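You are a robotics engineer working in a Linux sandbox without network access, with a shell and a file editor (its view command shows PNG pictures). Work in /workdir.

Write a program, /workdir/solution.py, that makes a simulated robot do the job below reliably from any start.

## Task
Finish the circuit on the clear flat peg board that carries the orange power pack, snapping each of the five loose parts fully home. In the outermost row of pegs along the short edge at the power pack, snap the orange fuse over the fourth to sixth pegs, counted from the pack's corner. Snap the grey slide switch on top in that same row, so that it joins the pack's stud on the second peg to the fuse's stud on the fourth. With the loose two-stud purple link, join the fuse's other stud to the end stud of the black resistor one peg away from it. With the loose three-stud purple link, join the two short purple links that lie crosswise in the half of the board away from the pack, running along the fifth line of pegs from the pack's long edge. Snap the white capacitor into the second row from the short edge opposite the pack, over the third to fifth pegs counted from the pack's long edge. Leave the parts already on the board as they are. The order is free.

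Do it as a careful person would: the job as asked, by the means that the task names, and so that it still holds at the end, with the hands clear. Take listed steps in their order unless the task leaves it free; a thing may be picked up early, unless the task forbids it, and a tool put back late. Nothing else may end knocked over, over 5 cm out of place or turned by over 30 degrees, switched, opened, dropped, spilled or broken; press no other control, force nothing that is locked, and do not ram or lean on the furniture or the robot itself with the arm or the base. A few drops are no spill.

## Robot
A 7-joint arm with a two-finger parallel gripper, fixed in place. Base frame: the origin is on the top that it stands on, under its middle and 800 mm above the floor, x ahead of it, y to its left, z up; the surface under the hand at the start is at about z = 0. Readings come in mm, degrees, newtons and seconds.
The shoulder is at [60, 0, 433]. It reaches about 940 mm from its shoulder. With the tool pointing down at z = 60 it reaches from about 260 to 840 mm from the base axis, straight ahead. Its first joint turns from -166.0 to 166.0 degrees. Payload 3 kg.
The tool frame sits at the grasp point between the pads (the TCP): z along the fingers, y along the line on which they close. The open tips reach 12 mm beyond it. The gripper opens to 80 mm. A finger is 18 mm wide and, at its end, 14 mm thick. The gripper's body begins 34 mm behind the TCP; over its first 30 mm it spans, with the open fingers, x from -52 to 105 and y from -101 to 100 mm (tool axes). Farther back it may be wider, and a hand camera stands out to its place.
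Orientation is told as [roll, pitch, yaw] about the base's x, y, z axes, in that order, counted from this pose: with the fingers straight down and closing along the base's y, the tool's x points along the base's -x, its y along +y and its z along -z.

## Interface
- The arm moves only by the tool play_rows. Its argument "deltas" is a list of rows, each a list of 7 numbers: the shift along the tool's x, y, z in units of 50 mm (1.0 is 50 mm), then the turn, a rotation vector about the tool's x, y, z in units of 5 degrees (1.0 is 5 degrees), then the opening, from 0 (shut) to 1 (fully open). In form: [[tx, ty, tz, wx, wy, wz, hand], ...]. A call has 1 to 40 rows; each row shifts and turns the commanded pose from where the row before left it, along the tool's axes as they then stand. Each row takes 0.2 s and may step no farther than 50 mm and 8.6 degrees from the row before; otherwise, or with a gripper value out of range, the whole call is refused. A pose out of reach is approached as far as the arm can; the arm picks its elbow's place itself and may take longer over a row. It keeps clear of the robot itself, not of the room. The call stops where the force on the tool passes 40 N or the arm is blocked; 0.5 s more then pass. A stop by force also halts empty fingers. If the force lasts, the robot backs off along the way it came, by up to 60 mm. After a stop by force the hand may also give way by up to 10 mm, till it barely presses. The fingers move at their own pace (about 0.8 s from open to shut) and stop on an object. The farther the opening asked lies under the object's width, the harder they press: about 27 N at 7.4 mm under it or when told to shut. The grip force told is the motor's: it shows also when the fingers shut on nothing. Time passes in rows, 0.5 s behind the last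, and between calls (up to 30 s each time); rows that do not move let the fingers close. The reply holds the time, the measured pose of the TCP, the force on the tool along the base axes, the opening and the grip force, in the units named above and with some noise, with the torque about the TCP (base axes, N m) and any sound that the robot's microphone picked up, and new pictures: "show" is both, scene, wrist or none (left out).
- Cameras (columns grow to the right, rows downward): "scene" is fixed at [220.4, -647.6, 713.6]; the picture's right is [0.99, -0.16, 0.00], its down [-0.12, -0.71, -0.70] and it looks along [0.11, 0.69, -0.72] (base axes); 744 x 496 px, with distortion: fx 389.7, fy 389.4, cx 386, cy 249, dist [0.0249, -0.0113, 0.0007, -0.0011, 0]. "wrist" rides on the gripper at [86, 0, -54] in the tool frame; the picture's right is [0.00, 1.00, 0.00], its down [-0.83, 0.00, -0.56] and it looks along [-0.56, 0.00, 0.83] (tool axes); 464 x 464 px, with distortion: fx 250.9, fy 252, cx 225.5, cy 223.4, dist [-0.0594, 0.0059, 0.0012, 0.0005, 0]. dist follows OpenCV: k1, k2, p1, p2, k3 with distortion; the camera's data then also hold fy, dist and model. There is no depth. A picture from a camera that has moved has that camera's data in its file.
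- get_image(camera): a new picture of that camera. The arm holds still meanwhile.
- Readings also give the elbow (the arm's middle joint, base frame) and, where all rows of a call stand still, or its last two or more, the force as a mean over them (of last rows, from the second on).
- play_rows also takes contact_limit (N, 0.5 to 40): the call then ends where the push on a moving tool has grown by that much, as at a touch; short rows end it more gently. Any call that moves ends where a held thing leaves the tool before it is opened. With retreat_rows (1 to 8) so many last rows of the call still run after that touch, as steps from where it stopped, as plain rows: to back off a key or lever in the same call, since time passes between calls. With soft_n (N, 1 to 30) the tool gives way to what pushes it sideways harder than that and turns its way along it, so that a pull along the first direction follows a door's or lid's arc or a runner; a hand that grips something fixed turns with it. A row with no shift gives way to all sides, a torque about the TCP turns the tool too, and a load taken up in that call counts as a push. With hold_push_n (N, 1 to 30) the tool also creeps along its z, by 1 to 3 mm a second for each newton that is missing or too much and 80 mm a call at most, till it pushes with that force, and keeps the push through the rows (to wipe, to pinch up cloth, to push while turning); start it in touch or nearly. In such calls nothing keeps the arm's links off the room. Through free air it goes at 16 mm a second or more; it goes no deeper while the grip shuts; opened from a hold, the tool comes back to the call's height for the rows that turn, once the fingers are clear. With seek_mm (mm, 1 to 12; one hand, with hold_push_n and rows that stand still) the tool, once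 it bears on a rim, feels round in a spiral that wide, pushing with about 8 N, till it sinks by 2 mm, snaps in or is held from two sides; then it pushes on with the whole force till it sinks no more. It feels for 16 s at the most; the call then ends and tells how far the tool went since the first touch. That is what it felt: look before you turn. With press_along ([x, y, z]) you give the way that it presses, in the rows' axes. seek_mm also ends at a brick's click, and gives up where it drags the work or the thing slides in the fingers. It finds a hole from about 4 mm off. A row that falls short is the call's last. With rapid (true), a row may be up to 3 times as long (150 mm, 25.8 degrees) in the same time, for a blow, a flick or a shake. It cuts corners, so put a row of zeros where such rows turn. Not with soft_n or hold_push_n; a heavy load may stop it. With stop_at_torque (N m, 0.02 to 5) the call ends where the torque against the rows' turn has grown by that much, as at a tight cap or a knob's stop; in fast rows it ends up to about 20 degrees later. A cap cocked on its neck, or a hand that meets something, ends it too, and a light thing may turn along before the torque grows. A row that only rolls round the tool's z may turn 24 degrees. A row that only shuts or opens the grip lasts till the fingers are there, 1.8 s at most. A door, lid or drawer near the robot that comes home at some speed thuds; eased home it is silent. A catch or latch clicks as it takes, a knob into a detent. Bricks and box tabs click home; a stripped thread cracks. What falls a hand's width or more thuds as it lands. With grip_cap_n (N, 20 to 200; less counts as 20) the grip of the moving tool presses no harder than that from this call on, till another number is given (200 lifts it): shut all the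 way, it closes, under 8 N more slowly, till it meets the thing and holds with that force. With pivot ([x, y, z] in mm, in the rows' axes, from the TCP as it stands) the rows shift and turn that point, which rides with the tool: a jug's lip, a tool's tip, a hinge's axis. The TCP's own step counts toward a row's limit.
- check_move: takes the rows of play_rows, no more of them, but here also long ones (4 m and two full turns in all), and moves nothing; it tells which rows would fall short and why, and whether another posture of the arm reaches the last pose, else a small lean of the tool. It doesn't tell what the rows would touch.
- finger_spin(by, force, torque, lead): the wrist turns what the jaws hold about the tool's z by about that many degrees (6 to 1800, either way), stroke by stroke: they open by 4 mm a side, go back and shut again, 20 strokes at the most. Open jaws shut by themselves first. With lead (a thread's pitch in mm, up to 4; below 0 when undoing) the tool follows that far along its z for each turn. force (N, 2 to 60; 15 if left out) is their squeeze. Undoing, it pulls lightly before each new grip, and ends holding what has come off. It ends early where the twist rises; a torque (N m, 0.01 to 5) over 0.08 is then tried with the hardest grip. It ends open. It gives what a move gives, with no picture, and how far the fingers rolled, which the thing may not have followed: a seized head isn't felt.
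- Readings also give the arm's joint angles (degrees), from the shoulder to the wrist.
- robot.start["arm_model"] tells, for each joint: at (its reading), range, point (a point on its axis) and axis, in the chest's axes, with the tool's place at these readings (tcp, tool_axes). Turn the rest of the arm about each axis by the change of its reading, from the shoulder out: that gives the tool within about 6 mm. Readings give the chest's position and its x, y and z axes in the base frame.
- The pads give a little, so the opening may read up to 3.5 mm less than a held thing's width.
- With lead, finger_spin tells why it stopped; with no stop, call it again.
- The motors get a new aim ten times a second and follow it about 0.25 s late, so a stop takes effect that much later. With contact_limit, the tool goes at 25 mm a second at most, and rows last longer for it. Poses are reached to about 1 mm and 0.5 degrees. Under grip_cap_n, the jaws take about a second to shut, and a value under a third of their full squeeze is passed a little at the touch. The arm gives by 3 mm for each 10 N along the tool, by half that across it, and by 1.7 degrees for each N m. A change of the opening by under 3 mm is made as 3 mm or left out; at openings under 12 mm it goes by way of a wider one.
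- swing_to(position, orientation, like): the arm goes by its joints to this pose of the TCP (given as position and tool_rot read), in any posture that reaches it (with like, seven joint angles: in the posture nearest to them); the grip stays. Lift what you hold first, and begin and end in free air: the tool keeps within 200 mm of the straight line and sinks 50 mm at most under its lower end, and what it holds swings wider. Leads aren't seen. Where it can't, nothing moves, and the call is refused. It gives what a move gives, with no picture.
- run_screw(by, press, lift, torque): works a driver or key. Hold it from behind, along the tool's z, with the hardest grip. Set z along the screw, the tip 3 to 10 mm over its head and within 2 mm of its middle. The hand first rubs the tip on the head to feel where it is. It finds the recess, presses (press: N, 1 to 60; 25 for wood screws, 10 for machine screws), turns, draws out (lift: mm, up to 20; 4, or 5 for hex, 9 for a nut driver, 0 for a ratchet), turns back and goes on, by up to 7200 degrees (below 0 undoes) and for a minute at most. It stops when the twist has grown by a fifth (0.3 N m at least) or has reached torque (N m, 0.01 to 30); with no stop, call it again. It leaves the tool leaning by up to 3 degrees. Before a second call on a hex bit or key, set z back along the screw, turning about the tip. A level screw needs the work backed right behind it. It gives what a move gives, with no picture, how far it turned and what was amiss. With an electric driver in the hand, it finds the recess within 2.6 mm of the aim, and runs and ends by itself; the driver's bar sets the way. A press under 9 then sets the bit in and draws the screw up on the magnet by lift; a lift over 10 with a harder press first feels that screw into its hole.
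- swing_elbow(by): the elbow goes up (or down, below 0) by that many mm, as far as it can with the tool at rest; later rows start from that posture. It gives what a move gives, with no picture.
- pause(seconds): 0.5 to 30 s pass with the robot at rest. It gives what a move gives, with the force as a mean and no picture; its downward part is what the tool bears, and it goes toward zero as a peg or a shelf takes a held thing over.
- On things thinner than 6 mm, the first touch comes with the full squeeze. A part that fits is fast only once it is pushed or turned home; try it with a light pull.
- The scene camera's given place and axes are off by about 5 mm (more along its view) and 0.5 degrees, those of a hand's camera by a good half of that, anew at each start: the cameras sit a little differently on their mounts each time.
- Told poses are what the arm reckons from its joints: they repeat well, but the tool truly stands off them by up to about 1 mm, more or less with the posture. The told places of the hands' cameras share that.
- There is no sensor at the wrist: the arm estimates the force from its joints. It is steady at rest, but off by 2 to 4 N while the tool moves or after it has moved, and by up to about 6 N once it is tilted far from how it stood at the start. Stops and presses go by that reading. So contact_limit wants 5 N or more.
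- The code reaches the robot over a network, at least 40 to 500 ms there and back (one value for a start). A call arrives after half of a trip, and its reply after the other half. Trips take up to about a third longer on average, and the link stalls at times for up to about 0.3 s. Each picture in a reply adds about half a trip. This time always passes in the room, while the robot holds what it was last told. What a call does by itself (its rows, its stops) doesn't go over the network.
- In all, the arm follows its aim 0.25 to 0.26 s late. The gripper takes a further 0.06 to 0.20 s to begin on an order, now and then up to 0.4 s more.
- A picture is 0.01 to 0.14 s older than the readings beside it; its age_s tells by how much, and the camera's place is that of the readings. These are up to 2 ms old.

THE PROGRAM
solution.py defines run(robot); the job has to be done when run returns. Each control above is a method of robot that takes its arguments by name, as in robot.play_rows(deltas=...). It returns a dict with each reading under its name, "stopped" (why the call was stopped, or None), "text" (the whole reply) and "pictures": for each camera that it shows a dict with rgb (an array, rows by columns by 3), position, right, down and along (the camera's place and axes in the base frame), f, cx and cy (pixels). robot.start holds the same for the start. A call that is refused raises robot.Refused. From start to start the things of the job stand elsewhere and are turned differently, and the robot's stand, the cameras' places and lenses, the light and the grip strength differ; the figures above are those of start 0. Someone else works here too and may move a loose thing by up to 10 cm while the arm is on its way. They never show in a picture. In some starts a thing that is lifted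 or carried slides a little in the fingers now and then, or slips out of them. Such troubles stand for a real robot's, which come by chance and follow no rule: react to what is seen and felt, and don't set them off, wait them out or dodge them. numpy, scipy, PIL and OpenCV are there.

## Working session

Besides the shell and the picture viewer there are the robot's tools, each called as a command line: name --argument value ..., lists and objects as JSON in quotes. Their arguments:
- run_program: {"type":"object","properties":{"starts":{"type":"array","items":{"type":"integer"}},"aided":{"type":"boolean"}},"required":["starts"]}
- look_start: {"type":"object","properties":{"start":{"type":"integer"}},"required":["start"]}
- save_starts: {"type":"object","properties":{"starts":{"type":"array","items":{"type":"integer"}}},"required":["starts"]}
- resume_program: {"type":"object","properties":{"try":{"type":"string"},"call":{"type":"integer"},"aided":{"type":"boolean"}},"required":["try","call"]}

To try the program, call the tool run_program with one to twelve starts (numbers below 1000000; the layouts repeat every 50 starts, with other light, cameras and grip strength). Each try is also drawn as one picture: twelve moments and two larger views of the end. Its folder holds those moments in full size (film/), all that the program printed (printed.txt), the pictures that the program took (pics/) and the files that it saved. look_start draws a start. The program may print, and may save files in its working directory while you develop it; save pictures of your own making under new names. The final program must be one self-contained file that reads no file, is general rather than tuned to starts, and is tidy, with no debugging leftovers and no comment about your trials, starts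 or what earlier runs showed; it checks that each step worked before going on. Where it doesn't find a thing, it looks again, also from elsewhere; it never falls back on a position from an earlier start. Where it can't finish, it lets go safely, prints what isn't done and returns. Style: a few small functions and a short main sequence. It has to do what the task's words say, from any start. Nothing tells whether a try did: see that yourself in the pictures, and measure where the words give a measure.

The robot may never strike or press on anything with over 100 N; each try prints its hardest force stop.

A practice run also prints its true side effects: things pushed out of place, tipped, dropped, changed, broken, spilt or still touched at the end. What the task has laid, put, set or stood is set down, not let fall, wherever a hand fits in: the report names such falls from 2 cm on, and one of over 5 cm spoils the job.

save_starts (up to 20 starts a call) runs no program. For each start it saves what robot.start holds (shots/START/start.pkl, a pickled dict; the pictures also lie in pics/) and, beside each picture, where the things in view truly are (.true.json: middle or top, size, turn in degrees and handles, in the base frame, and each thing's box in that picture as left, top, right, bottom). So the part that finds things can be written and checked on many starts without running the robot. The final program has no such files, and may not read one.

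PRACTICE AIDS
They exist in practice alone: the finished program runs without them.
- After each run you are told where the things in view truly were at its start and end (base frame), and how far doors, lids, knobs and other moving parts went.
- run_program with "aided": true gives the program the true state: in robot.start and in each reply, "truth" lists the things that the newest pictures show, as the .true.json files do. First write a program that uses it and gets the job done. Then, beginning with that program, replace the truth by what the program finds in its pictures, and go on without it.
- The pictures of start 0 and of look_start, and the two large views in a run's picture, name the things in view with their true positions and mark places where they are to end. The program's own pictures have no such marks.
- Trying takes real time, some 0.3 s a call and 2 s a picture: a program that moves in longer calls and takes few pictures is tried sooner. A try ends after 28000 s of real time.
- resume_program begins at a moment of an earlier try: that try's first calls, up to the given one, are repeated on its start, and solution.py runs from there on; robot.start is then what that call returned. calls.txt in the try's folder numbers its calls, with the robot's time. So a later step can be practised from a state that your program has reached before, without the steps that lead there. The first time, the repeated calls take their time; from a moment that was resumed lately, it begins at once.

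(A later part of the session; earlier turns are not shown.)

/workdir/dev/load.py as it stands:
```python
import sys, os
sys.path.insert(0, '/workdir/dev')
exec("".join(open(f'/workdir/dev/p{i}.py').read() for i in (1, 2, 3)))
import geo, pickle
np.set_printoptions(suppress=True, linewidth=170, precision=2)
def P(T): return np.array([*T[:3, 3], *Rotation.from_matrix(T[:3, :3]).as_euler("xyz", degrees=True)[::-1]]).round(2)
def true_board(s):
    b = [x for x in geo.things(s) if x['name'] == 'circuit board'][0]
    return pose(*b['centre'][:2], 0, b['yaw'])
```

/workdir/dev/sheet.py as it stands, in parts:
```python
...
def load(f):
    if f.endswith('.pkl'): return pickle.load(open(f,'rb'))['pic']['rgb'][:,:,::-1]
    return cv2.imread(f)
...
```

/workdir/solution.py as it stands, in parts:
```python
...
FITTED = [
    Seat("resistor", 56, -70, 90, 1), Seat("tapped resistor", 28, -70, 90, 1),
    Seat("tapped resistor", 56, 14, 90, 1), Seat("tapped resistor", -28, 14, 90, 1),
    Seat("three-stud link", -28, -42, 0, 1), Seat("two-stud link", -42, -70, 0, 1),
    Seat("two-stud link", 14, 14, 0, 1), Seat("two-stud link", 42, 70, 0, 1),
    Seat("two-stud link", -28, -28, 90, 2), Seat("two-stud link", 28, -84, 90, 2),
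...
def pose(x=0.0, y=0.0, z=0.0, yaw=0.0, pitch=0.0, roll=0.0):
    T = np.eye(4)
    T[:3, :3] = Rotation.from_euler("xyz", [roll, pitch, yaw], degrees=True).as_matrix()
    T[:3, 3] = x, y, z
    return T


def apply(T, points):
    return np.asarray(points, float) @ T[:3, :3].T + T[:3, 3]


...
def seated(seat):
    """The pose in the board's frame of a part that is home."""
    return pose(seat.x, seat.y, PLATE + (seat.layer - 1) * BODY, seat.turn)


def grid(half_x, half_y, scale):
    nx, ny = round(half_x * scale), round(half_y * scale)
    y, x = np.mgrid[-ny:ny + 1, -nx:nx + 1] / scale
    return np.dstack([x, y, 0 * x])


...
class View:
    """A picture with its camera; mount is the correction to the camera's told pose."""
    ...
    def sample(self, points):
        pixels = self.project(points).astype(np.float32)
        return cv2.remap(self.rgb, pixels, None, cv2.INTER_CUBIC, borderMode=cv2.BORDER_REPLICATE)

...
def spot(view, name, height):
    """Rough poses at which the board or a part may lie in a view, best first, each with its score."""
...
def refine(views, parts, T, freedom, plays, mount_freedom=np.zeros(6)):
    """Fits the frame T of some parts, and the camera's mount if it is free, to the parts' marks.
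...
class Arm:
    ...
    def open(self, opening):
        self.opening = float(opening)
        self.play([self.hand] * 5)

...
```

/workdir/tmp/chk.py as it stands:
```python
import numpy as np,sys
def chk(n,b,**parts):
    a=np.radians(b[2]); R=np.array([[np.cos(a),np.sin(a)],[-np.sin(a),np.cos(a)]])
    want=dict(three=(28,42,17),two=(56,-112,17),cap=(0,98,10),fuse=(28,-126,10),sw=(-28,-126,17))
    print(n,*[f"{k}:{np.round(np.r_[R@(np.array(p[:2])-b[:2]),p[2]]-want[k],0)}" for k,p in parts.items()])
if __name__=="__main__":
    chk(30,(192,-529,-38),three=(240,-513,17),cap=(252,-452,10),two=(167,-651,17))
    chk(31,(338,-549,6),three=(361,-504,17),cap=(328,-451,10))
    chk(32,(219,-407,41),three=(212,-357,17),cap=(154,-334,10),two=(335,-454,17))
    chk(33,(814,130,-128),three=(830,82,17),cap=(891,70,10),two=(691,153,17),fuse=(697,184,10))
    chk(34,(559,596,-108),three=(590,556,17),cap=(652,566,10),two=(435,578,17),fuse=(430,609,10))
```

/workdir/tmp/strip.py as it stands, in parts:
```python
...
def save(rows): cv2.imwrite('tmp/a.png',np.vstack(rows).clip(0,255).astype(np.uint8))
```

View /workdir/tmp/mont.png

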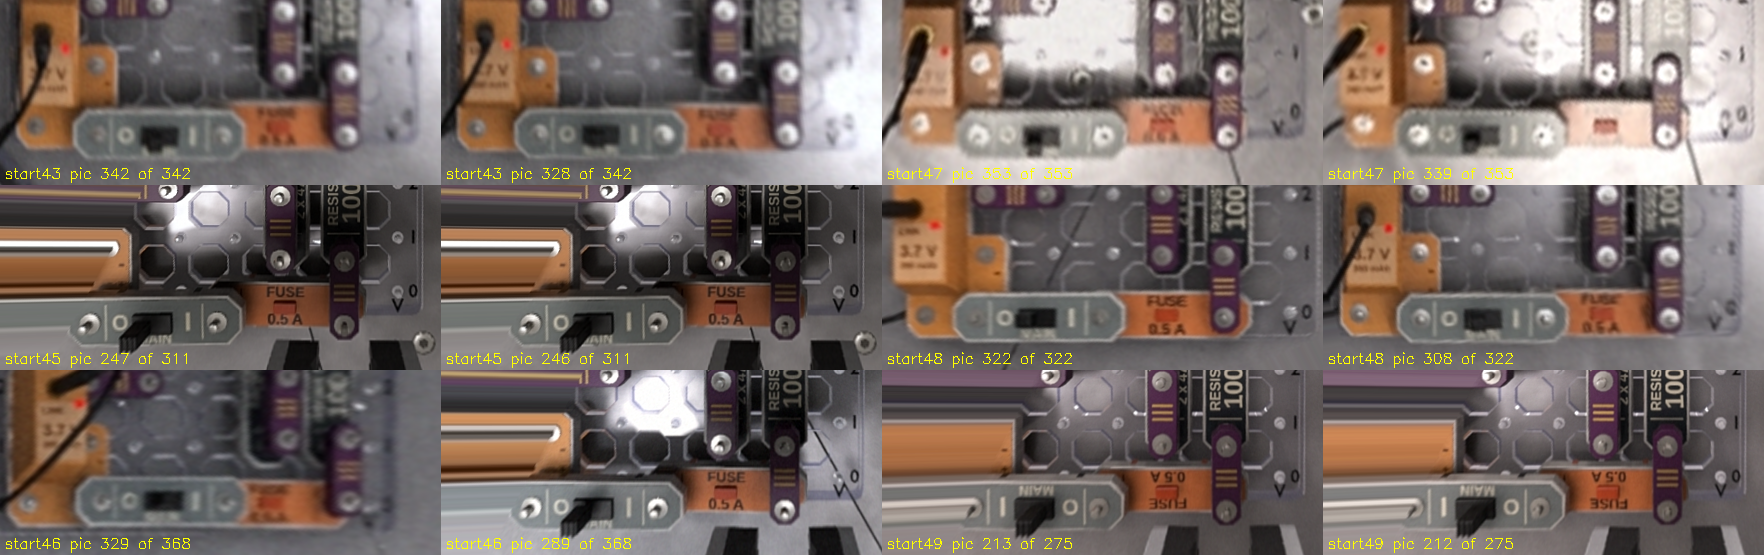

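```bash
cd /workdir; cp solution.py tmp/final_candidate2.py; python - <<'EOF'
import sys; sys.path.insert(0,'tmp')
from chk import chk
chk(43,(792,137,-174),three=(768,92,17),cap=(801,39,10))
chk(45,(486,-160,-106),three=(519,-199,17),cap=(580,-187,10),two=(363,-184,17))
chk(46,(493,-196,-120),three=(515,-241,17),cap=(578,-244,10),two=(367,-189,17))
chk(47,(587,513,-16),three=(625,546,17),cap=(614,607,10))
chk(48,(838,21,162),three=(798,-11,17),cap=(808,-72,10),two=(819,145,17),fuse=(850,149,10))
chk(49,(462,14,19),three=(474,63,17),cap=(429,106,10),two=(552,-73,17))
EOF
```

```text
43 three:[1. 0. 0.] cap:[1. 0. 0.]
45 three:[0. 0. 0.] cap:[ 0. -0.  0.] two:[1. 0. 0.]
46 three:[-0. -0.  0.] cap:[-1. -0.  0.] two:[ 1. -1.  0.]
47 three:[-1.  0.  0.] cap:[ 0. -0.  0.]
48 three:[0. 1. 0.] cap:[-0. -0.  0.] two:[ 0. -0.  0.] fuse:[0. 1. 0.]
49 three:[-1.  0.  0.] cap:[-1. -0.  0.] two:[1. 0. 0.]
```

```bash
cd /workdir; ls runs | sed 's/.*start//' | sort -n | uniq | tr '\n' ' '
```

```text
0 1 2 3 4 5 7 8 9 10 13 14 15 16 19 20 21 22 23 24 25 26 27 28 29 30 31 32 33 34 35 36 37 38 39 40 41 42 43 44 45 46 47 48 49 51 55 58 59 60 62 63 66 67 72 100 103 105 106 107 108 109 110 113 114 116 122 150 151 152 153 154 155 156 157 158 159 162 164 165 167 168 169 
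```

run_program --starts '[2002,2007,2011,2015,2019,2023,2026,2034,2043,2044]'

```text
start 2002: the program ran to its end; ended at 526 s after 352 calls; force stops 0; side effects: none; picture: runs/081_start2002/film.png
truly, at the start (base frame, mm): circuit board middle [608.0, -16.0, 4.0], turned -109.0 degrees; lead middle [537.0, 110.0, 43.0]; jack plug middle [562.0, 85.0, 35.0], turned -109.0 degrees; power pack middle [538.0, 82.0, 16.0], turned -109.0 degrees; short link middle [556.0, 47.0, 10.0], turned -109.0 degrees; short link middle [591.0, 20.0, 17.0], turned -109.0 degrees; lower medium link middle [578.0, 24.0, 10.0], turned -109.0 degrees; short link middle [519.0, -15.0, 17.0], turned -109.0 degrees; tapped resistor middle [533.0, -19.0, 10.0], turned -109.0 degrees; tapped resistor middle [631.0, 6.0, 10.0], turned -109.0 degrees; short link middle [563.0, -60.0, 17.0], turned -109.0 degrees; resistor module middle [523.0, -46.0, 10.0], turned -109.0 degrees; short link middle [617.0, -34.0, 10.0], turned -109.0 degrees; tapped resistor middle [603.0, -74.0, 10.0], turned -109.0 degrees; short link middle [660.0, -79.0, 10.0], turned -109.0 degrees; short link middle [803.0, 60.0, 110.0], turned -90.0 degrees
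truly, at the end (base frame, mm): circuit board middle [606.0, -19.0, 4.0], turned -109.0 degrees; red led module middle [815.0, 32.0, 150.0], turned -90.0 degrees; short link middle [803.0, 60.0, 110.0], turned -90.0 degrees; short link middle [803.0, 88.0, 110.0], turned -90.0 degrees; upper medium link middle [637.0, -59.0, 17.0], turned 70.0 degrees; capacitor module middle [699.0, -50.0, 10.0], turned -109.0 degrees; short link middle [659.0, -81.0, 10.0], turned -109.0 degrees; short link middle [615.0, -36.0, 10.0], turned -109.0 degrees; tapped resistor middle [629.0, 3.0, 10.0], turned -109.0 degrees; short link middle [589.0, 17.0, 17.0], turned -109.0 degrees; tapped resistor middle [602.0, -76.0, 10.0], turned -109.0 degrees; short link middle [562.0, -63.0, 17.0], turned -109.0 degrees; lower medium link middle [576.0, 21.0, 10.0], turned -109.0 degrees; jack plug middle [560.0, 82.0, 35.0], turned -109.0 degrees; short link middle [518.0, -18.0, 17.0], turned -109.0 degrees; tapped resistor middle [531.0, -22.0, 10.0], turned -109.0 degrees
truly, parts that move: main switch slides from 0 (shut) to 6 (open) mm: 0 at the start, 0 to 0 on the way, 0 at the end
Setback: the fuse isn't where it was expected
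Fitted: the fuse.
Fitted: the switch.
Fitted: the capacitor.
Fitted: the two-stud link.
Fitted: the three-stud link.

start 2007: the program ran to its end; ended at 540 s after 331 calls; force stops 1, the hardest at 40 N; side effects: none; picture: runs/081_start2007/film.png
truly, at the start (base frame, mm): circuit board middle [352.0, -77.0, 4.0], turned 65.0 degrees; resistor module middle [439.0, -56.0, 10.0], turned 65.0 degrees; short link middle [440.0, -88.0, 17.0], turned 65.0 degrees; short link middle [401.0, -38.0, 17.0], turned 65.0 degrees; tapped resistor middle [427.0, -82.0, 10.0], turned 65.0 degrees; tapped resistor middle [363.0, -20.0, 10.0], turned 65.0 degrees; red led module middle [815.0, 82.0, 150.0], turned -90.0 degrees; lower medium link middle [378.0, -120.0, 10.0], turned 65.0 degrees; short link middle [365.0, -114.0, 17.0], turned 65.0 degrees; short link middle [345.0, -58.0, 10.0], turned 65.0 degrees; short link middle [397.0, -145.0, 10.0], turned 65.0 degrees; short link middle [803.0, 110.0, 110.0], turned -90.0 degrees; jack plug middle [387.0, -183.0, 35.0], turned 65.0 degrees; short link middle [803.0, 138.0, 110.0], turned -90.0 degrees; lead middle [410.0, -210.0, 43.0]; power pack middle [411.0, -182.0, 16.0], turned 65.0 degrees
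truly, at the end (base frame, mm): circuit board middle [353.0, -80.0, 4.0], turned 64.0 degrees; lead middle [408.0, -214.0, 43.0]; jack plug middle [386.0, -186.0, 35.0], turned 64.0 degrees; short link middle [366.0, -117.0, 17.0], turned 64.0 degrees; main switch middle [452.0, -164.0, 25.0], slid to 0.0 (shut 0.0, open 6.0); power pack middle [410.0, -186.0, 16.0], turned 64.0 degrees; short link middle [397.0, -148.0, 10.0], turned 64.0 degrees; lower medium link middle [378.0, -123.0, 10.0], turned 64.0 degrees; slide switch module middle [453.0, -161.0, 17.0], turned 63.0 degrees; short link middle [441.0, -92.0, 17.0], turned 64.0 degrees; tapped resistor middle [328.0, -98.0, 10.0], turned 64.0 degrees; tapped resistor middle [428.0, -86.0, 10.0], turned 64.0 degrees; short link middle [347.0, -61.0, 10.0], turned 64.0 degrees; short link middle [403.0, -42.0, 17.0], turned 64.0 degrees; fuse module middle [478.0, -111.0, 10.0], turned 64.0 degrees; short link middle [478.0, -79.0, 17.0], turned -116.0 degrees
truly, parts that move: main switch slides from 0 (shut) to 6 (open) mm: 0 at the start, 0 to 0 on the way, 0 at the end
Setback: the board didn't slide far enough
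Setback: stopped in row 11: the held thing left the tool; the commanded pose is now the measured one
Fitted: the fuse.
Fitted: the switch.
Fitted: the capacitor.
Fitted: the two-stud link.
Fitted: the three-stud link.

start 2011: the program ran to its end; ended at 491 s after 288 calls; force stops 0; side effects: none; picture: runs/081_start2011/film.png
truly, at the start (base frame, mm): circuit board middle [562.0, 598.0, 4.0], turned -90.0 degrees; main switch middle [127.0, 550.0, 12.0], slid to 0.0 (shut 0.0, open 6.0); slide switch module middle [130.0, 550.0, 5.0], turned 0.0 degrees; fuse module middle [130.0, 630.0, 5.0], turned 0.0 degrees; capacitor module middle [130.0, 710.0, 6.0], turned 0.0 degrees; short link middle [230.0, 420.0, 5.0], turned 0.0 degrees
truly, at the end (base frame, mm): circuit board middle [563.0, 600.0, 4.0], turned -101.0 degrees; short link middle [525.0, 550.0, 17.0], turned -101.0 degrees; tapped resistor middle [566.0, 542.0, 10.0], turned -101.0 degrees; upper medium link middle [599.0, 564.0, 17.0], turned 78.0 degrees; short link middle [574.0, 583.0, 10.0], turned -101.0 degrees; resistor module middle [484.0, 558.0, 10.0], turned -101.0 degrees; short link middle [624.0, 545.0, 10.0], turned -101.0 degrees; short link middle [475.0, 588.0, 17.0], turned -101.0 degrees; tapped resistor middle [489.0, 585.0, 10.0], turned -101.0 degrees; short link middle [443.0, 566.0, 17.0], turned 78.0 degrees; short link middle [541.0, 633.0, 17.0], turned -101.0 degrees; tapped resistor middle [582.0, 625.0, 10.0], turned -101.0 degrees; lower medium link middle [527.0, 635.0, 10.0], turned -101.0 degrees; capacitor module middle [659.0, 581.0, 10.0], turned -101.0 degrees; fuse module middle [434.0, 596.0, 10.0], turned -101.0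 degrees; short link middle [502.0, 654.0, 10.0], turned -101.0 degrees
truly, parts that move: main switch slides from 0 (shut) to 6 (open) mm: 0 at the start, 0 to 0 on the way, 0 at the end
Fitted: the fuse.
Fitted: the switch.
Fitted: the capacitor.
Fitted: the two-stud link.
Fitted: the three-stud link.

start 2015: the program ran to its end; ended at 432 s after 291 calls; force stops 0; side effects: none; picture: runs/081_start2015/film.png
truly, at the start (base frame, mm): circuit board middle [229.0, -502.0, 4.0], turned 110.0 degrees; fuse module middle [495.0, -184.0, 5.0], turned -135.0 degrees; main switch middle [441.0, -125.0, 12.0], slid to 0.0 (shut 0.0, open 6.0); slide switch module middle [438.0, -127.0, 5.0], turned -135.0 degrees; capacitor module middle [552.0, -240.0, 6.0], turned -135.0 degrees; short link middle [276.0, -106.0, 5.0], turned -135.0 degrees; short link middle [298.0, -447.0, 17.0], turned 110.0 degrees; resistor module middle [276.0, -425.0, 10.0], turned 110.0 degrees; upper medium link middle [191.0, -191.0, 5.0], turned -135.0 degrees; tapped resistor middle [285.0, -452.0, 10.0], turned 110.0 degrees; short link middle [236.0, -440.0, 17.0], turned 110.0 degrees; lead middle [364.0, -554.0, 43.0]; short link middle [309.0, -517.0, 10.0], turned 110.0 degrees; tapped resistor middle [197.0, -454.0, 10.0], turned 110.0 degrees; lower medium link middle [278.0, -514.0, 10.0], turned 110.0 degrees; power pack middle [346.0, -533.0, 16.0], turned 110.0 degrees
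truly, at the end (base frame, mm): circuit board middle [227.0, -504.0, 4.0], turned 110.0 degrees; upper medium link middle [178.0, -492.0, 17.0], turned -70.0 degrees; short link middle [147.0, -488.0, 10.0], turned 110.0 degrees; short link middle [209.0, -495.0, 10.0], turned 110.0 degrees; tapped resistor middle [195.0, -456.0, 10.0], turned 110.0 degrees; short link middle [235.0, -441.0, 17.0], turned 110.0 degrees; capacitor module middle [135.0, -537.0, 10.0], turned 110.0 degrees; tapped resistor middle [224.0, -535.0, 10.0], turned 110.0 degrees; short link middle [263.0, -520.0, 17.0], turned 110.0 degrees; lower medium link middle [276.0, -516.0, 10.0], turned 110.0 degrees; tapped resistor middle [284.0, -453.0, 10.0], turned 110.0 degrees; resistor module middle [274.0, -427.0, 10.0], turned 110.0 degrees; short link middle [297.0, -449.0, 17.0], turned 110.0 degrees; short link middle [308.0, -519.0, 10.0], turned 110.0 degrees; jack plug middle [327.0, -553.0, 35.0], turned 110.0 degrees; short link middle [314.0, -413.0, 17.0], turned -69.0 degrees
truly, parts that move: main switch slides from 0 (shut) to 6 (open) mm: 0 at the start, 0 to 0 on the way, 0 at the end
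Fitted: the fuse.
Fitted: the switch.
Fitted: the capacitor.
Fitted: the two-stud link.
Fitted: the three-stud link.

start 2019: the program ran to its end; ended at 531 s after 317 calls; force stops 0; side effects: none; picture: runs/081_start2019/film.png
truly, at the start (base frame, mm): circuit board middle [522.0, -88.0, 4.0], turned -8.0 degrees; main switch middle [400.0, 223.0, 12.0], slid to 0.0 (shut 0.0, open 6.0); slide switch module middle [400.0, 220.0, 5.0], turned -90.0 degrees; short link middle [270.0, 120.0, 5.0], turned -90.0 degrees; fuse module middle [480.0, 220.0, 5.0], turned -90.0 degrees; capacitor module middle [560.0, 220.0, 6.0], turned -90.0 degrees; upper medium link middle [270.0, 0.0, 5.0], turned -90.0 degrees
truly, at the end (base frame, mm): circuit board middle [523.0, -84.0, 4.0], turned -8.0 degrees; upper medium link middle [557.0, -46.0, 17.0], turned 172.0 degrees; short link middle [539.0, -72.0, 10.0], turned -8.0 degrees; short link middle [575.0, -21.0, 10.0], turned -8.0 degrees; tapped resistor middle [581.0, -78.0, 10.0], turned -8.0 degrees; short link middle [575.0, -120.0, 17.0], turned -8.0 degrees; capacitor module middle [537.0, 13.0, 10.0], turned -9.0 degrees; tapped resistor middle [498.0, -66.0, 10.0], turned -8.0 degrees; short link middle [492.0, -108.0, 17.0], turned -8.0 degrees; lower medium link middle [490.0, -122.0, 10.0], turned -8.0 degrees; tapped resistor middle [542.0, -157.0, 10.0], turned -8.0 degrees; resistor module middle [569.0, -161.0, 10.0], turned -8.0 degrees; short link middle [540.0, -171.0, 17.0], turned -8.0 degrees; short link middle [472.0, -148.0, 10.0], turned -8.0 degrees; jack plug middle [433.0, -149.0, 35.0], turned -8.0 degrees; short link middle [563.0, -203.0, 17.0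], turned 172.0 degrees
truly, parts that move: main switch slides from 0 (shut) to 6 (open) mm: 0 at the start, 0 to 0 on the way, 0 at the end
Setback: stopped in row 3: the held thing left the tool; the commanded pose is now the measured one
Fitted: the fuse.
Fitted: the switch.
Fitted: the capacitor.
Fitted: the two-stud link.
Fitted: the three-stud link.

start 2023: the program ran to its end; ended at 413 s after 270 calls; force stops 0; side effects: none; picture: runs/081_start2023/film.png
truly, at the start (base frame, mm): circuit board middle [494.0, -189.0, 4.0], turned -92.0 degrees; jack plug middle [420.0, -106.0, 35.0], turned -92.0 degrees; lead middle [388.0, -90.0, 43.0]; short link middle [467.0, -160.0, 17.0], turned -92.0 degrees; power pack middle [398.0, -116.0, 16.0], turned -92.0 degrees; lower medium link middle [453.0, -160.0, 10.0], turned -92.0 degrees; short link middle [426.0, -145.0, 10.0], turned -92.0 degrees; tapped resistor middle [509.0, -162.0, 10.0], turned -92.0 degrees; short link middle [507.0, -204.0, 10.0], turned -92.0 degrees; short link middle [409.0, -214.0, 17.0], turned -92.0 degrees; tapped resistor middle [423.0, -215.0, 10.0], turned -92.0 degrees; short link middle [464.0, -244.0, 17.0], turned -92.0 degrees; tapped resistor middle [506.0, -246.0, 10.0], turned -92.0 degrees; resistor module middle [422.0, -242.0, 10.0], turned -92.0 degrees; short link middle [562.0, -234.0, 10.0], turned -92.0 degrees; upper medium link middle [270.0, 0.0, 5.0], turned -90.0 degrees
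truly, at the end (base frame, mm): circuit board middle [494.0, -189.0, 4.0], turned -92.0 degrees; upper medium link middle [535.0, -219.0, 17.0], turned -91.0 degrees; short link middle [562.0, -234.0, 10.0], turned -92.0 degrees; short link middle [507.0, -204.0, 10.0], turned -92.0 degrees; tapped resistor middle [506.0, -245.0, 10.0], turned -92.0 degrees; short link middle [464.0, -244.0, 17.0], turned -92.0 degrees; capacitor module middle [592.0, -193.0, 10.0], turned -93.0 degrees; tapped resistor middle [509.0, -162.0, 10.0], turned -92.0 degrees; short link middle [467.0, -160.0, 17.0], turned -92.0 degrees; lower medium link middle [453.0, -159.0, 10.0], turned -92.0 degrees; tapped resistor middle [423.0, -214.0, 10.0], turned -92.0 degrees; resistor module middle [422.0, -242.0, 10.0], turned -92.0 degrees; short link middle [409.0, -214.0, 17.0], turned -92.0 degrees; short link middle [426.0, -144.0, 10.0], turned -92.0 degrees; jack plug middle [420.0, -106.0, 35.0], turned -92.0 degrees; short link middle [380.0, -241.0, 17.0], turned -92.0 degrees
truly, parts that move: main switch slides from 0 (shut) to 6 (open) mm: 0 at the start, 0 to 0 on the way, 0 at the end
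Fitted: the fuse.
Fitted: the switch.
Fitted: the capacitor.
Fitted: the two-stud link.
Fitted: the three-stud link.

start 2026: the program ran to its end; ended at 445 s after 261 calls; force stops 0; side effects: none; picture: runs/081_start2026/film.png
truly, at the start (base frame, mm): circuit board middle [531.0, 86.0, 4.0], turned 18.0 degrees; main switch middle [400.0, 323.0, 12.0], slid to 0.0 (shut 0.0, open 6.0); slide switch module middle [400.0, 320.0, 5.0], turned -90.0 degrees; fuse module middle [480.0, 320.0, 5.0], turned -90.0 degrees; short link middle [270.0, 220.0, 5.0], turned -90.0 degrees; capacitor module middle [560.0, 320.0, 6.0], turned -90.0 degrees; upper medium link middle [270.0, 100.0, 5.0], turned -90.0 degrees; short link middle [550.0, 165.0, 10.0], turned 18.0 degrees; tapped resistor middle [500.0, 91.0, 10.0], turned 18.0 degrees; short link middle [540.0, 104.0, 10.0], turned 18.0 degrees; tapped resistor middle [580.0, 116.0, 10.0], turned 18.0 degrees; short link middle [513.0, 51.0, 17.0], turned 18.0 degrees; lower medium link middle [517.0, 37.0, 10.0], turned 18.0 degrees; short link middle [593.0, 76.0, 17.0], turned 18.0 degrees; short link middle [512.0, 7.0, 10.0], turned 18.0 degrees; power pack middle [495.0, -29.0, 16.0], turned 18.0 degrees
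truly, at the end (base frame, mm): circuit board middle [533.0, 86.0, 4.0], turned 18.0 degrees; upper medium link middle [547.0, 134.0, 17.0], turned -161.0 degrees; short link middle [552.0, 165.0, 10.0], turned 18.0 degrees; short link middle [543.0, 103.0, 10.0], turned 18.0 degrees; tapped resistor middle [583.0, 116.0, 10.0], turned 18.0 degrees; short link middle [595.0, 76.0, 17.0], turned 18.0 degrees; capacitor module middle [504.0, 179.0, 10.0], turned 19.0 degrees; tapped resistor middle [502.0, 90.0, 10.0], turned 18.0 degrees; short link middle [515.0, 50.0, 17.0], turned 18.0 degrees; lower medium link middle [519.0, 37.0, 10.0], turned 18.0 degrees; tapped resistor middle [581.0, 27.0, 10.0], turned 18.0 degrees; resistor module middle [608.0, 36.0, 10.0], turned 18.0 degrees; short link middle [586.0, 14.0, 17.0], turned 18.0 degrees; short link middle [515.0, 6.0, 10.0], turned 18.0 degrees; jack plug middle [480.0, -12.0, 35.0], turned 18.0 degrees; short link middle [621.0, -4.0, 17.0], turned -161.0 degrees
truly, parts that move: main switch slides from 0 (shut) to 6 (open) mm: 0 at the start, 0 to 0 on the way, 0 at the end
Fitted: the fuse.
Fitted: the switch.
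Fitted: the capacitor.
Fitted: the two-stud link.
Fitted: the three-stud link.

start 2034: the program ran to its end; ended at 481 s after 261 calls; force stops 0; side effects: none; picture: runs/081_start2034/film.png
truly, at the start (base frame, mm): circuit board middle [561.0, 595.0, 4.0], turned -104.0 degrees; slide switch module middle [180.0, 500.0, 5.0], turned 0.0 degrees; fuse module middle [180.0, 580.0, 5.0], turned 0.0 degrees; capacitor module middle [180.0, 660.0, 6.0], turned 0.0 degrees; short link middle [280.0, 370.0, 5.0], turned 0.0 degrees
truly, at the end (base frame, mm): circuit board middle [560.0, 598.0, 4.0], turned -106.0 degrees; short link middle [518.0, 552.0, 17.0], turned -106.0 degrees; tapped resistor middle [558.0, 540.0, 10.0], turned -106.0 degrees; upper medium link middle [593.0, 560.0, 17.0], turned 74.0 degrees; short link middle [570.0, 581.0, 10.0], turned -106.0 degrees; resistor module middle [477.0, 563.0, 10.0], turned -106.0 degrees; short link middle [616.0, 539.0, 10.0], turned -106.0 degrees; short link middle [472.0, 594.0, 17.0], turned -106.0 degrees; tapped resistor middle [485.0, 590.0, 10.0], turned -106.0 degrees; short link middle [437.0, 574.0, 17.0], turned 74.0 degrees; short link middle [541.0, 633.0, 17.0], turned -106.0 degrees; tapped resistor middle [581.0, 621.0, 10.0], turned -106.0 degrees; lower medium link middle [527.0, 636.0, 10.0], turned -106.0 degrees; capacitor module middle [654.0, 572.0, 10.0], turned -105.0 degrees; fuse module middle [431.0, 605.0, 10.0], turned -106.0 degrees; jack plug middle [508.0, 696.0, 35.0], turned -106.0 degrees
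truly, parts that move: main switch slides from 0 (shut) to 6 (open) mm: 0 at the start, 0 to 0 on the way, 0 at the end
Fitted: the fuse.
Fitted: the switch.
Fitted: the capacitor.
Fitted: the two-stud link.
Fitted: the three-stud link.

start 2043: the program ran to its end; ended at 389 s after 272 calls; force stops 0; side effects: none; picture: runs/081_start2043/film.png
truly, at the start (base frame, mm): circuit board middle [791.0, 141.0, 4.0], turned -173.0 degrees; main switch middle [408.0, 229.0, 12.0], slid to 0.0 (shut 0.0, open 6.0); slide switch module middle [410.0, 226.0, 5.0], turned -45.0 degrees; fuse module middle [467.0, 283.0, 5.0], turned -45.0 degrees; short link middle [389.0, 64.0, 5.0], turned -45.0 degrees; capacitor module middle [523.0, 340.0, 6.0], turned -45.0 degrees; short link middle [732.0, 162.0, 17.0], turned -173.0 degrees; upper medium link middle [474.0, -21.0, 5.0], turned -45.0 degrees; resistor module middle [727.0, 204.0, 10.0], turned -173.0 degrees; tapped resistor middle [737.0, 121.0, 10.0], turned -173.0 degrees; short link middle [754.0, 221.0, 17.0], turned -173.0 degrees; tapped resistor middle [755.0, 207.0, 10.0], turned -173.0 degrees; short link middle [758.0, 67.0, 10.0], turned -173.0 degrees; short link middle [779.0, 125.0, 10.0], turned -173.0 degrees; short link middle [816.0, 172.0, 17.0], turned -173.0 degrees; lower medium link middle [814.0, 186.0, 10.0], turned -173.0 degrees
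truly, at the end (base frame, mm): circuit board middle [784.0, 141.0, 4.0], turned -171.0 degrees; upper medium link middle [763.0, 95.0, 17.0], turned 10.0 degrees; short link middle [754.0, 65.0, 10.0], turned -171.0 degrees; capacitor module middle [800.0, 45.0, 10.0], turned -170.0 degrees; short link middle [772.0, 125.0, 10.0], turned -171.0 degrees; tapped resistor middle [814.0, 132.0, 10.0], turned -171.0 degrees; tapped resistor middle [731.0, 118.0, 10.0], turned -171.0 degrees; short link middle [807.0, 174.0, 17.0], turned -171.0 degrees; short link middle [724.0, 160.0, 17.0], turned -171.0 degrees; lower medium link middle [805.0, 187.0, 10.0], turned -171.0 degrees; jack plug middle [851.0, 231.0, 35.0], turned -171.0 degrees; short link middle [743.0, 220.0, 17.0], turned -171.0 degrees; tapped resistor middle [745.0, 206.0, 10.0], turned -171.0 degrees; resistor module middle [717.0, 201.0, 10.0], turned -171.0 degrees; short link middle [814.0, 217.0, 10.0], turned -171.0 degrees; lead middle [860.0, 265.0, 43.0]
truly, parts that move: main switch slides from 0 (shut) to 6 (open) mm: 0 at the start, 0 to 0 on the way, 0 at the end
Fitted: the fuse.
Fitted: the switch.
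Fitted: the capacitor.
Fitted: the two-stud link.
Fitted: the three-stud link.

start 2044: the program ran to its end; ended at 864 s after 417 calls; force stops 1, the hardest at 40 N; side effects: none; picture: runs/081_start2044/film.png
truly, at the start (base frame, mm): circuit board middle [505.0, 647.0, 4.0], turned 11.0 degrees; fuse module middle [130.0, 530.0, 5.0], turned 0.0 degrees; slide switch module middle [130.0, 450.0, 5.0], turned 0.0 degrees; capacitor module middle [130.0, 610.0, 6.0], turned 0.0 degrees
truly, at the end (base frame, mm): circuit board middle [508.0, 650.0, 4.0], turned 11.0 degrees; jack plug middle [443.0, 559.0, 35.0], turned 11.0 degrees; lead middle [434.0, 525.0, 43.0]; short link middle [485.0, 617.0, 17.0], turned 11.0 degrees; tapped resistor middle [477.0, 658.0, 10.0], turned 11.0 degrees; lower medium link middle [488.0, 603.0, 10.0], turned 11.0 degrees; power pack middle [458.0, 540.0, 16.0], turned 11.0 degrees; short link middle [479.0, 573.0, 10.0], turned 11.0 degrees; short link middle [519.0, 666.0, 10.0], turned 11.0 degrees; upper medium link middle [527.0, 696.0, 17.0], turned 11.0 degrees; main switch middle [501.0, 520.0, 25.0], slid to 0.0 (shut 0.0, open 6.0); slide switch module middle [504.0, 521.0, 17.0], turned 11.0 degrees; capacitor module middle [489.0, 746.0, 10.0], turned -169.0 degrees; short link middle [551.0, 572.0, 17.0], turned 11.0 degrees; short link middle [568.0, 633.0, 17.0], turned 11.0 degrees; tapped resistor middle [548.0, 586.0, 10.0], turned 11.0 degrees
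truly, parts that move: main switch slides from 0 (shut) to 6 (open) mm: 0 at the start, 0 to 0 on the way, 0 at the end
Setback: stopped in row 6: the held thing left the tool; the commanded pose is now the measured one
Setback: the capacitor isn't where it was expected
Setback: the board has moved
Fitted: the fuse.
Fitted: the switch.
Fitted: the capacitor.
Fitted: the two-stud link.
Fitted: the three-stud link.
```

```bash
cd /workdir; python - <<'EOF'
import sys; sys.path.insert(0,'tmp')
from chk import chk
chk(2002,(606,-19,-109),three=(637,-59,17),cap=(699,-50,10))
chk(2007,(353,-80,64),sw=(453,-161,17),fuse=(478,-111,10),two=(478,-79,17))
chk(2011,(563,600,-101),three=(599,564,17),cap=(659,581,10),two=(443,566,17),fuse=(434,596,10))
chk(2015,(227,-504,110),three=(178,-492,17),cap=(135,-537,10),two=(314,-413,17))
chk(2019,(523,-84,-8),three=(557,-46,17),cap=(537,13,10),two=(563,-203,17))
chk(2023,(494,-189,-92),three=(535,-219,17),cap=(592,-193,10),two=(380,-241,17))
chk(2026,(533,86,18),three=(547,134,17),cap=(504,179,10),two=(621,-4,17))
chk(2034,(560,598,-106),three=(593,560,17),cap=(654,572,10),two=(437,574,17),fuse=(431,605,10))
chk(2043,(784,141,-171),three=(763,95,17),cap=(800,45,10))
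chk(2044,(508,650,11),three=(527,696,17),cap=(489,746,10),sw=(504,521,17))
EOF
python tmp/mont.py "[('081_start2002',(606,-19,-109)),('081_start2007',(353,-80,64)),('081_start2011',(563,600,-101)),('081_start2015',(227,-504,110)),('081_start2019',(523,-84,-8)),('081_start2023',(494,-189,-92)),('081_start2026',(533,86,18)),('081_start2034',(560,598,-106)),('081_start2043',(784,141,-171)),('081_start2044',(508,650,11))]"
```

```text
2002 three:[-0.  0.  0.] cap:[-1.  0.  0.]
2007 sw:[-1.  1.  0.] fuse:[-1.  0.  0.] two:[-0.  0.  0.]
2011 three:[0. 0. 0.] cap:[ 0. -0.  0.] two:[0. 1. 0.] fuse:[1. 0. 0.]
2015 three:[ 0. -0.  0.] cap:[ 0. -0.  0.] two:[-0. -1.  0.]
2019 three:[0. 0. 0.] cap:[0. 0. 0.] two:[ 0. -0.  0.]
2023 three:[1. 0. 0.] cap:[1. 0. 0.] two:[-0. -0.  0.]
2026 three:[ 0. -1.  0.] cap:[ 1. -1.  0.] two:[-0. -1.  0.]
2034 three:[-1.  0.  0.] cap:[-1. -0.  0.] two:[1. 0. 0.] fuse:[1. 0. 0.]
2043 three:[-0.  0.  0.] cap:[-1. -1.  0.]
2044 three:[-1. -0.  0.] cap:[-0. -0.  0.] sw:[-1.  0.  0.]
```

View /workdir/tmp/mont.png

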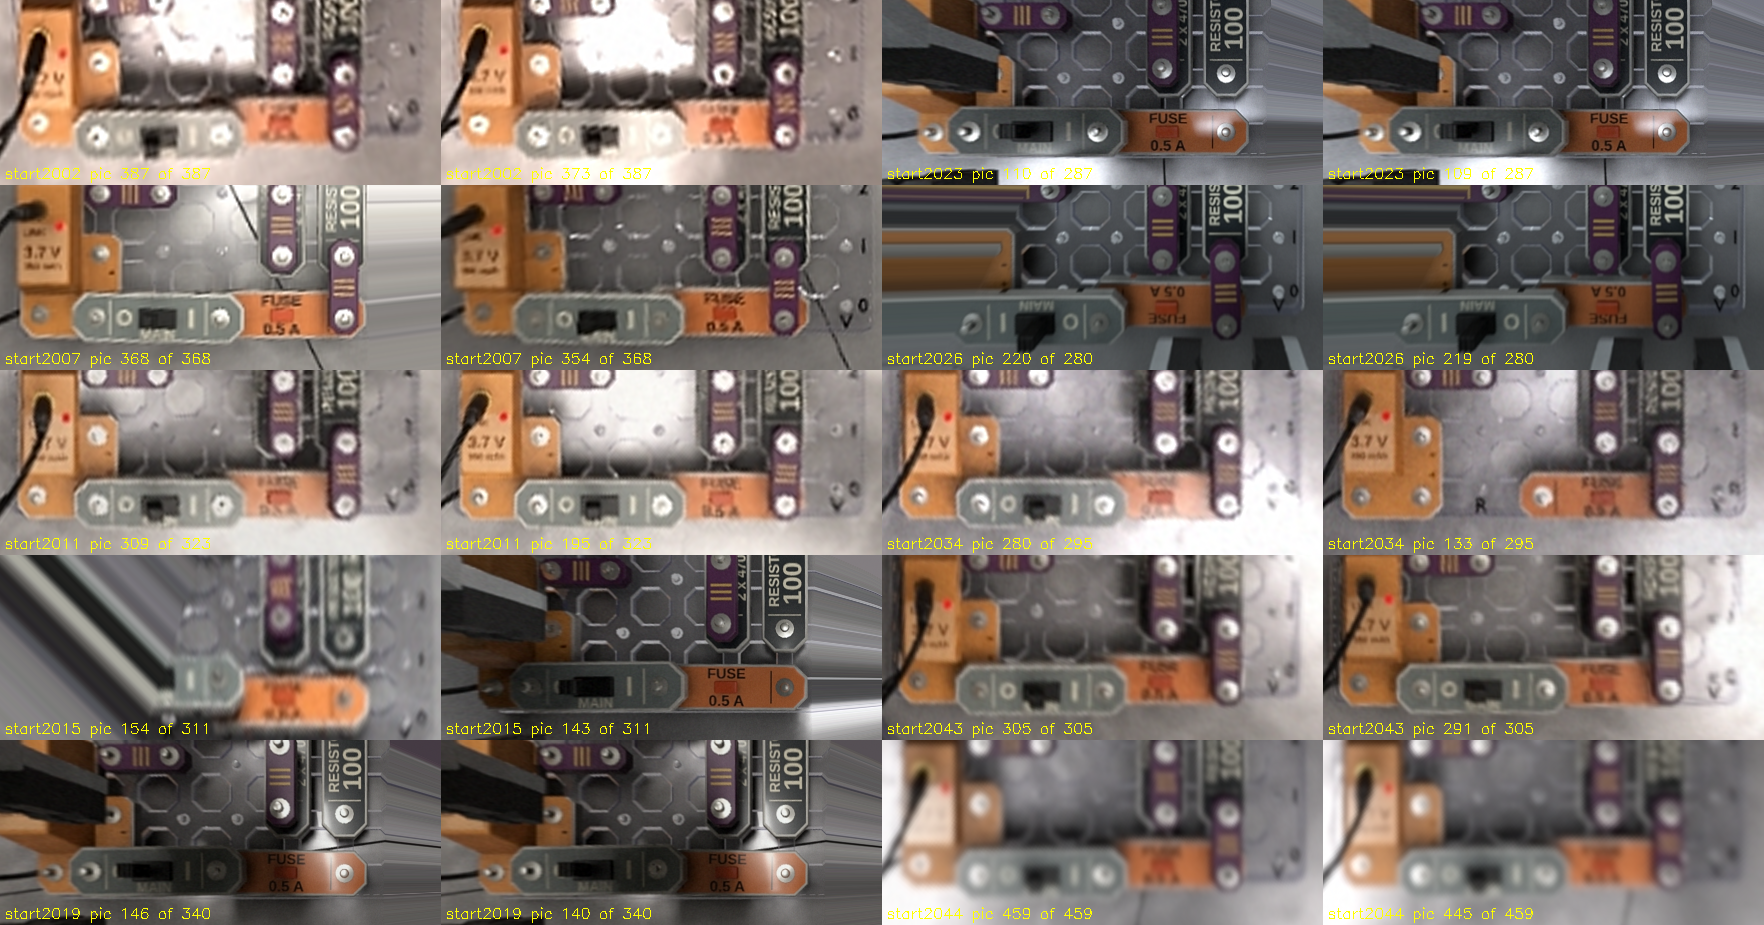

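View /workdir/runs/081_start2007/film.png

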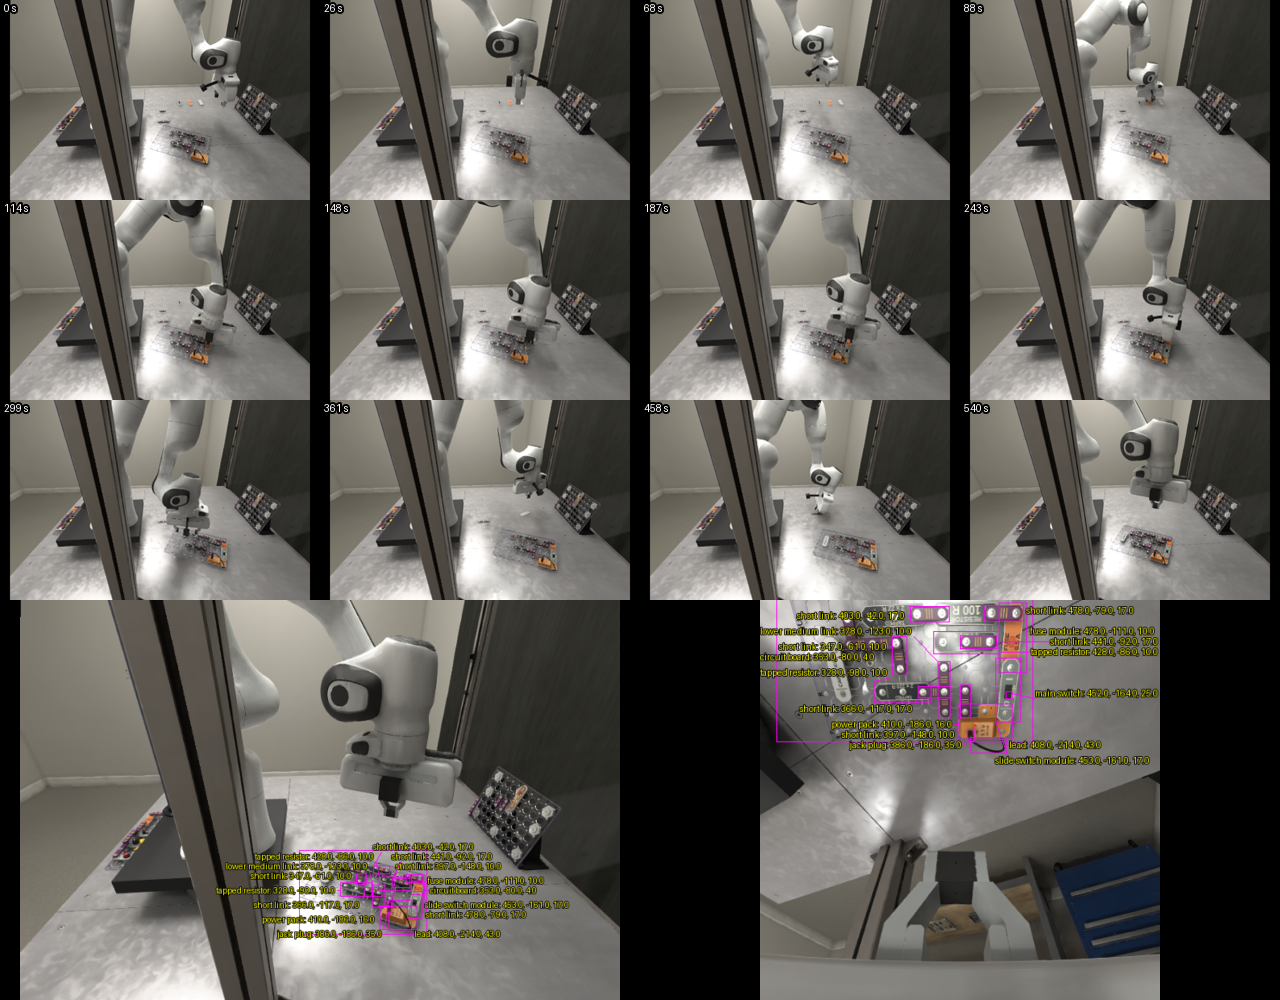

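```bash
cd /workdir; cat > tmp/e2007.py <<'EOF'
exec(open('/workdir/dev/load.py').read())
import json, glob
from PIL import Image
parts=[(s.name,seated(s)) for s in FITTED]
tiles=[]
for f in sorted(glob.glob('runs/081_start2007/pics/*wrist.json'))[-2:]:
    p=json.load(open(f)); p['rgb']=np.array(Image.open(f[:-4]+'png').convert('RGB')); v=View(p)
    r=spot(v,'board',12)[0][1]
    b,(ag,)=refine([v],parts,r,(10,10,6,3,0,0),(9,4))
    im=v.sample(apply(b@pose(0,0,13),grid(105,150,2.2))).clip(0,255).astype(np.uint8)[::-1].copy()
    tiles.append(im); print(f,P(b),ag.sum(),len(ag))
Image.fromarray(np.hstack(tiles)).save('tmp/e2007.png')
EOF
python tmp/e2007.py; cmp solution.py runs/081_start2044/solution.py && echo "solution.py is the tried file"; grep -nE "open\(['\"]|imwrite|pickle|truth|debug|start [0-9]|\.save" solution.py; grep -n "print(" solution.py; python -m pyflakes solution.py 2>&1 | head
```

```text
runs/081_start2007/pics/354_wrist.json [ 460.47 -116.76   -2.28   65.88    0.      0.  ] 30 32
runs/081_start2007/pics/368_wrist.json [354.68 -78.24  -1.89  63.6    0.     0.  ] 30 32
solution.py is the tried file
1280:                print("Setback:", setback)
1294:        print(f"Fitted: the {seat.name}." if seat in bench.fitted else f"Not done: the {seat.name} isn't snapped home.")
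1296:        print(f"Not done: {bench.unlatched()} of the parts on the board won't stay latched.")
1298:        print("Not done: the board isn't back where it stood.")
python3.13: No module named pyflakes
```

View /workdir/tmp/e2007.png

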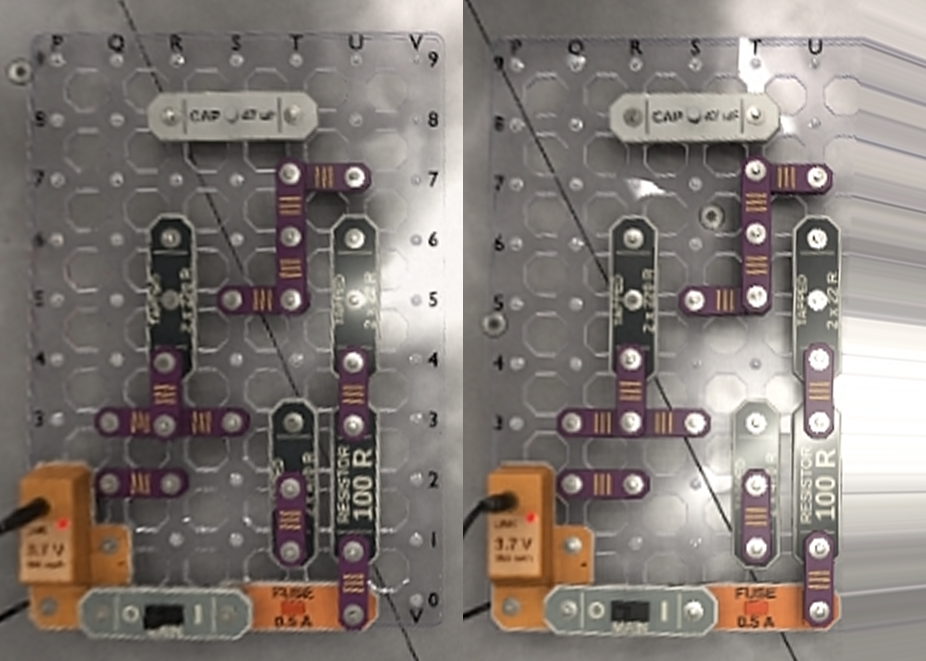

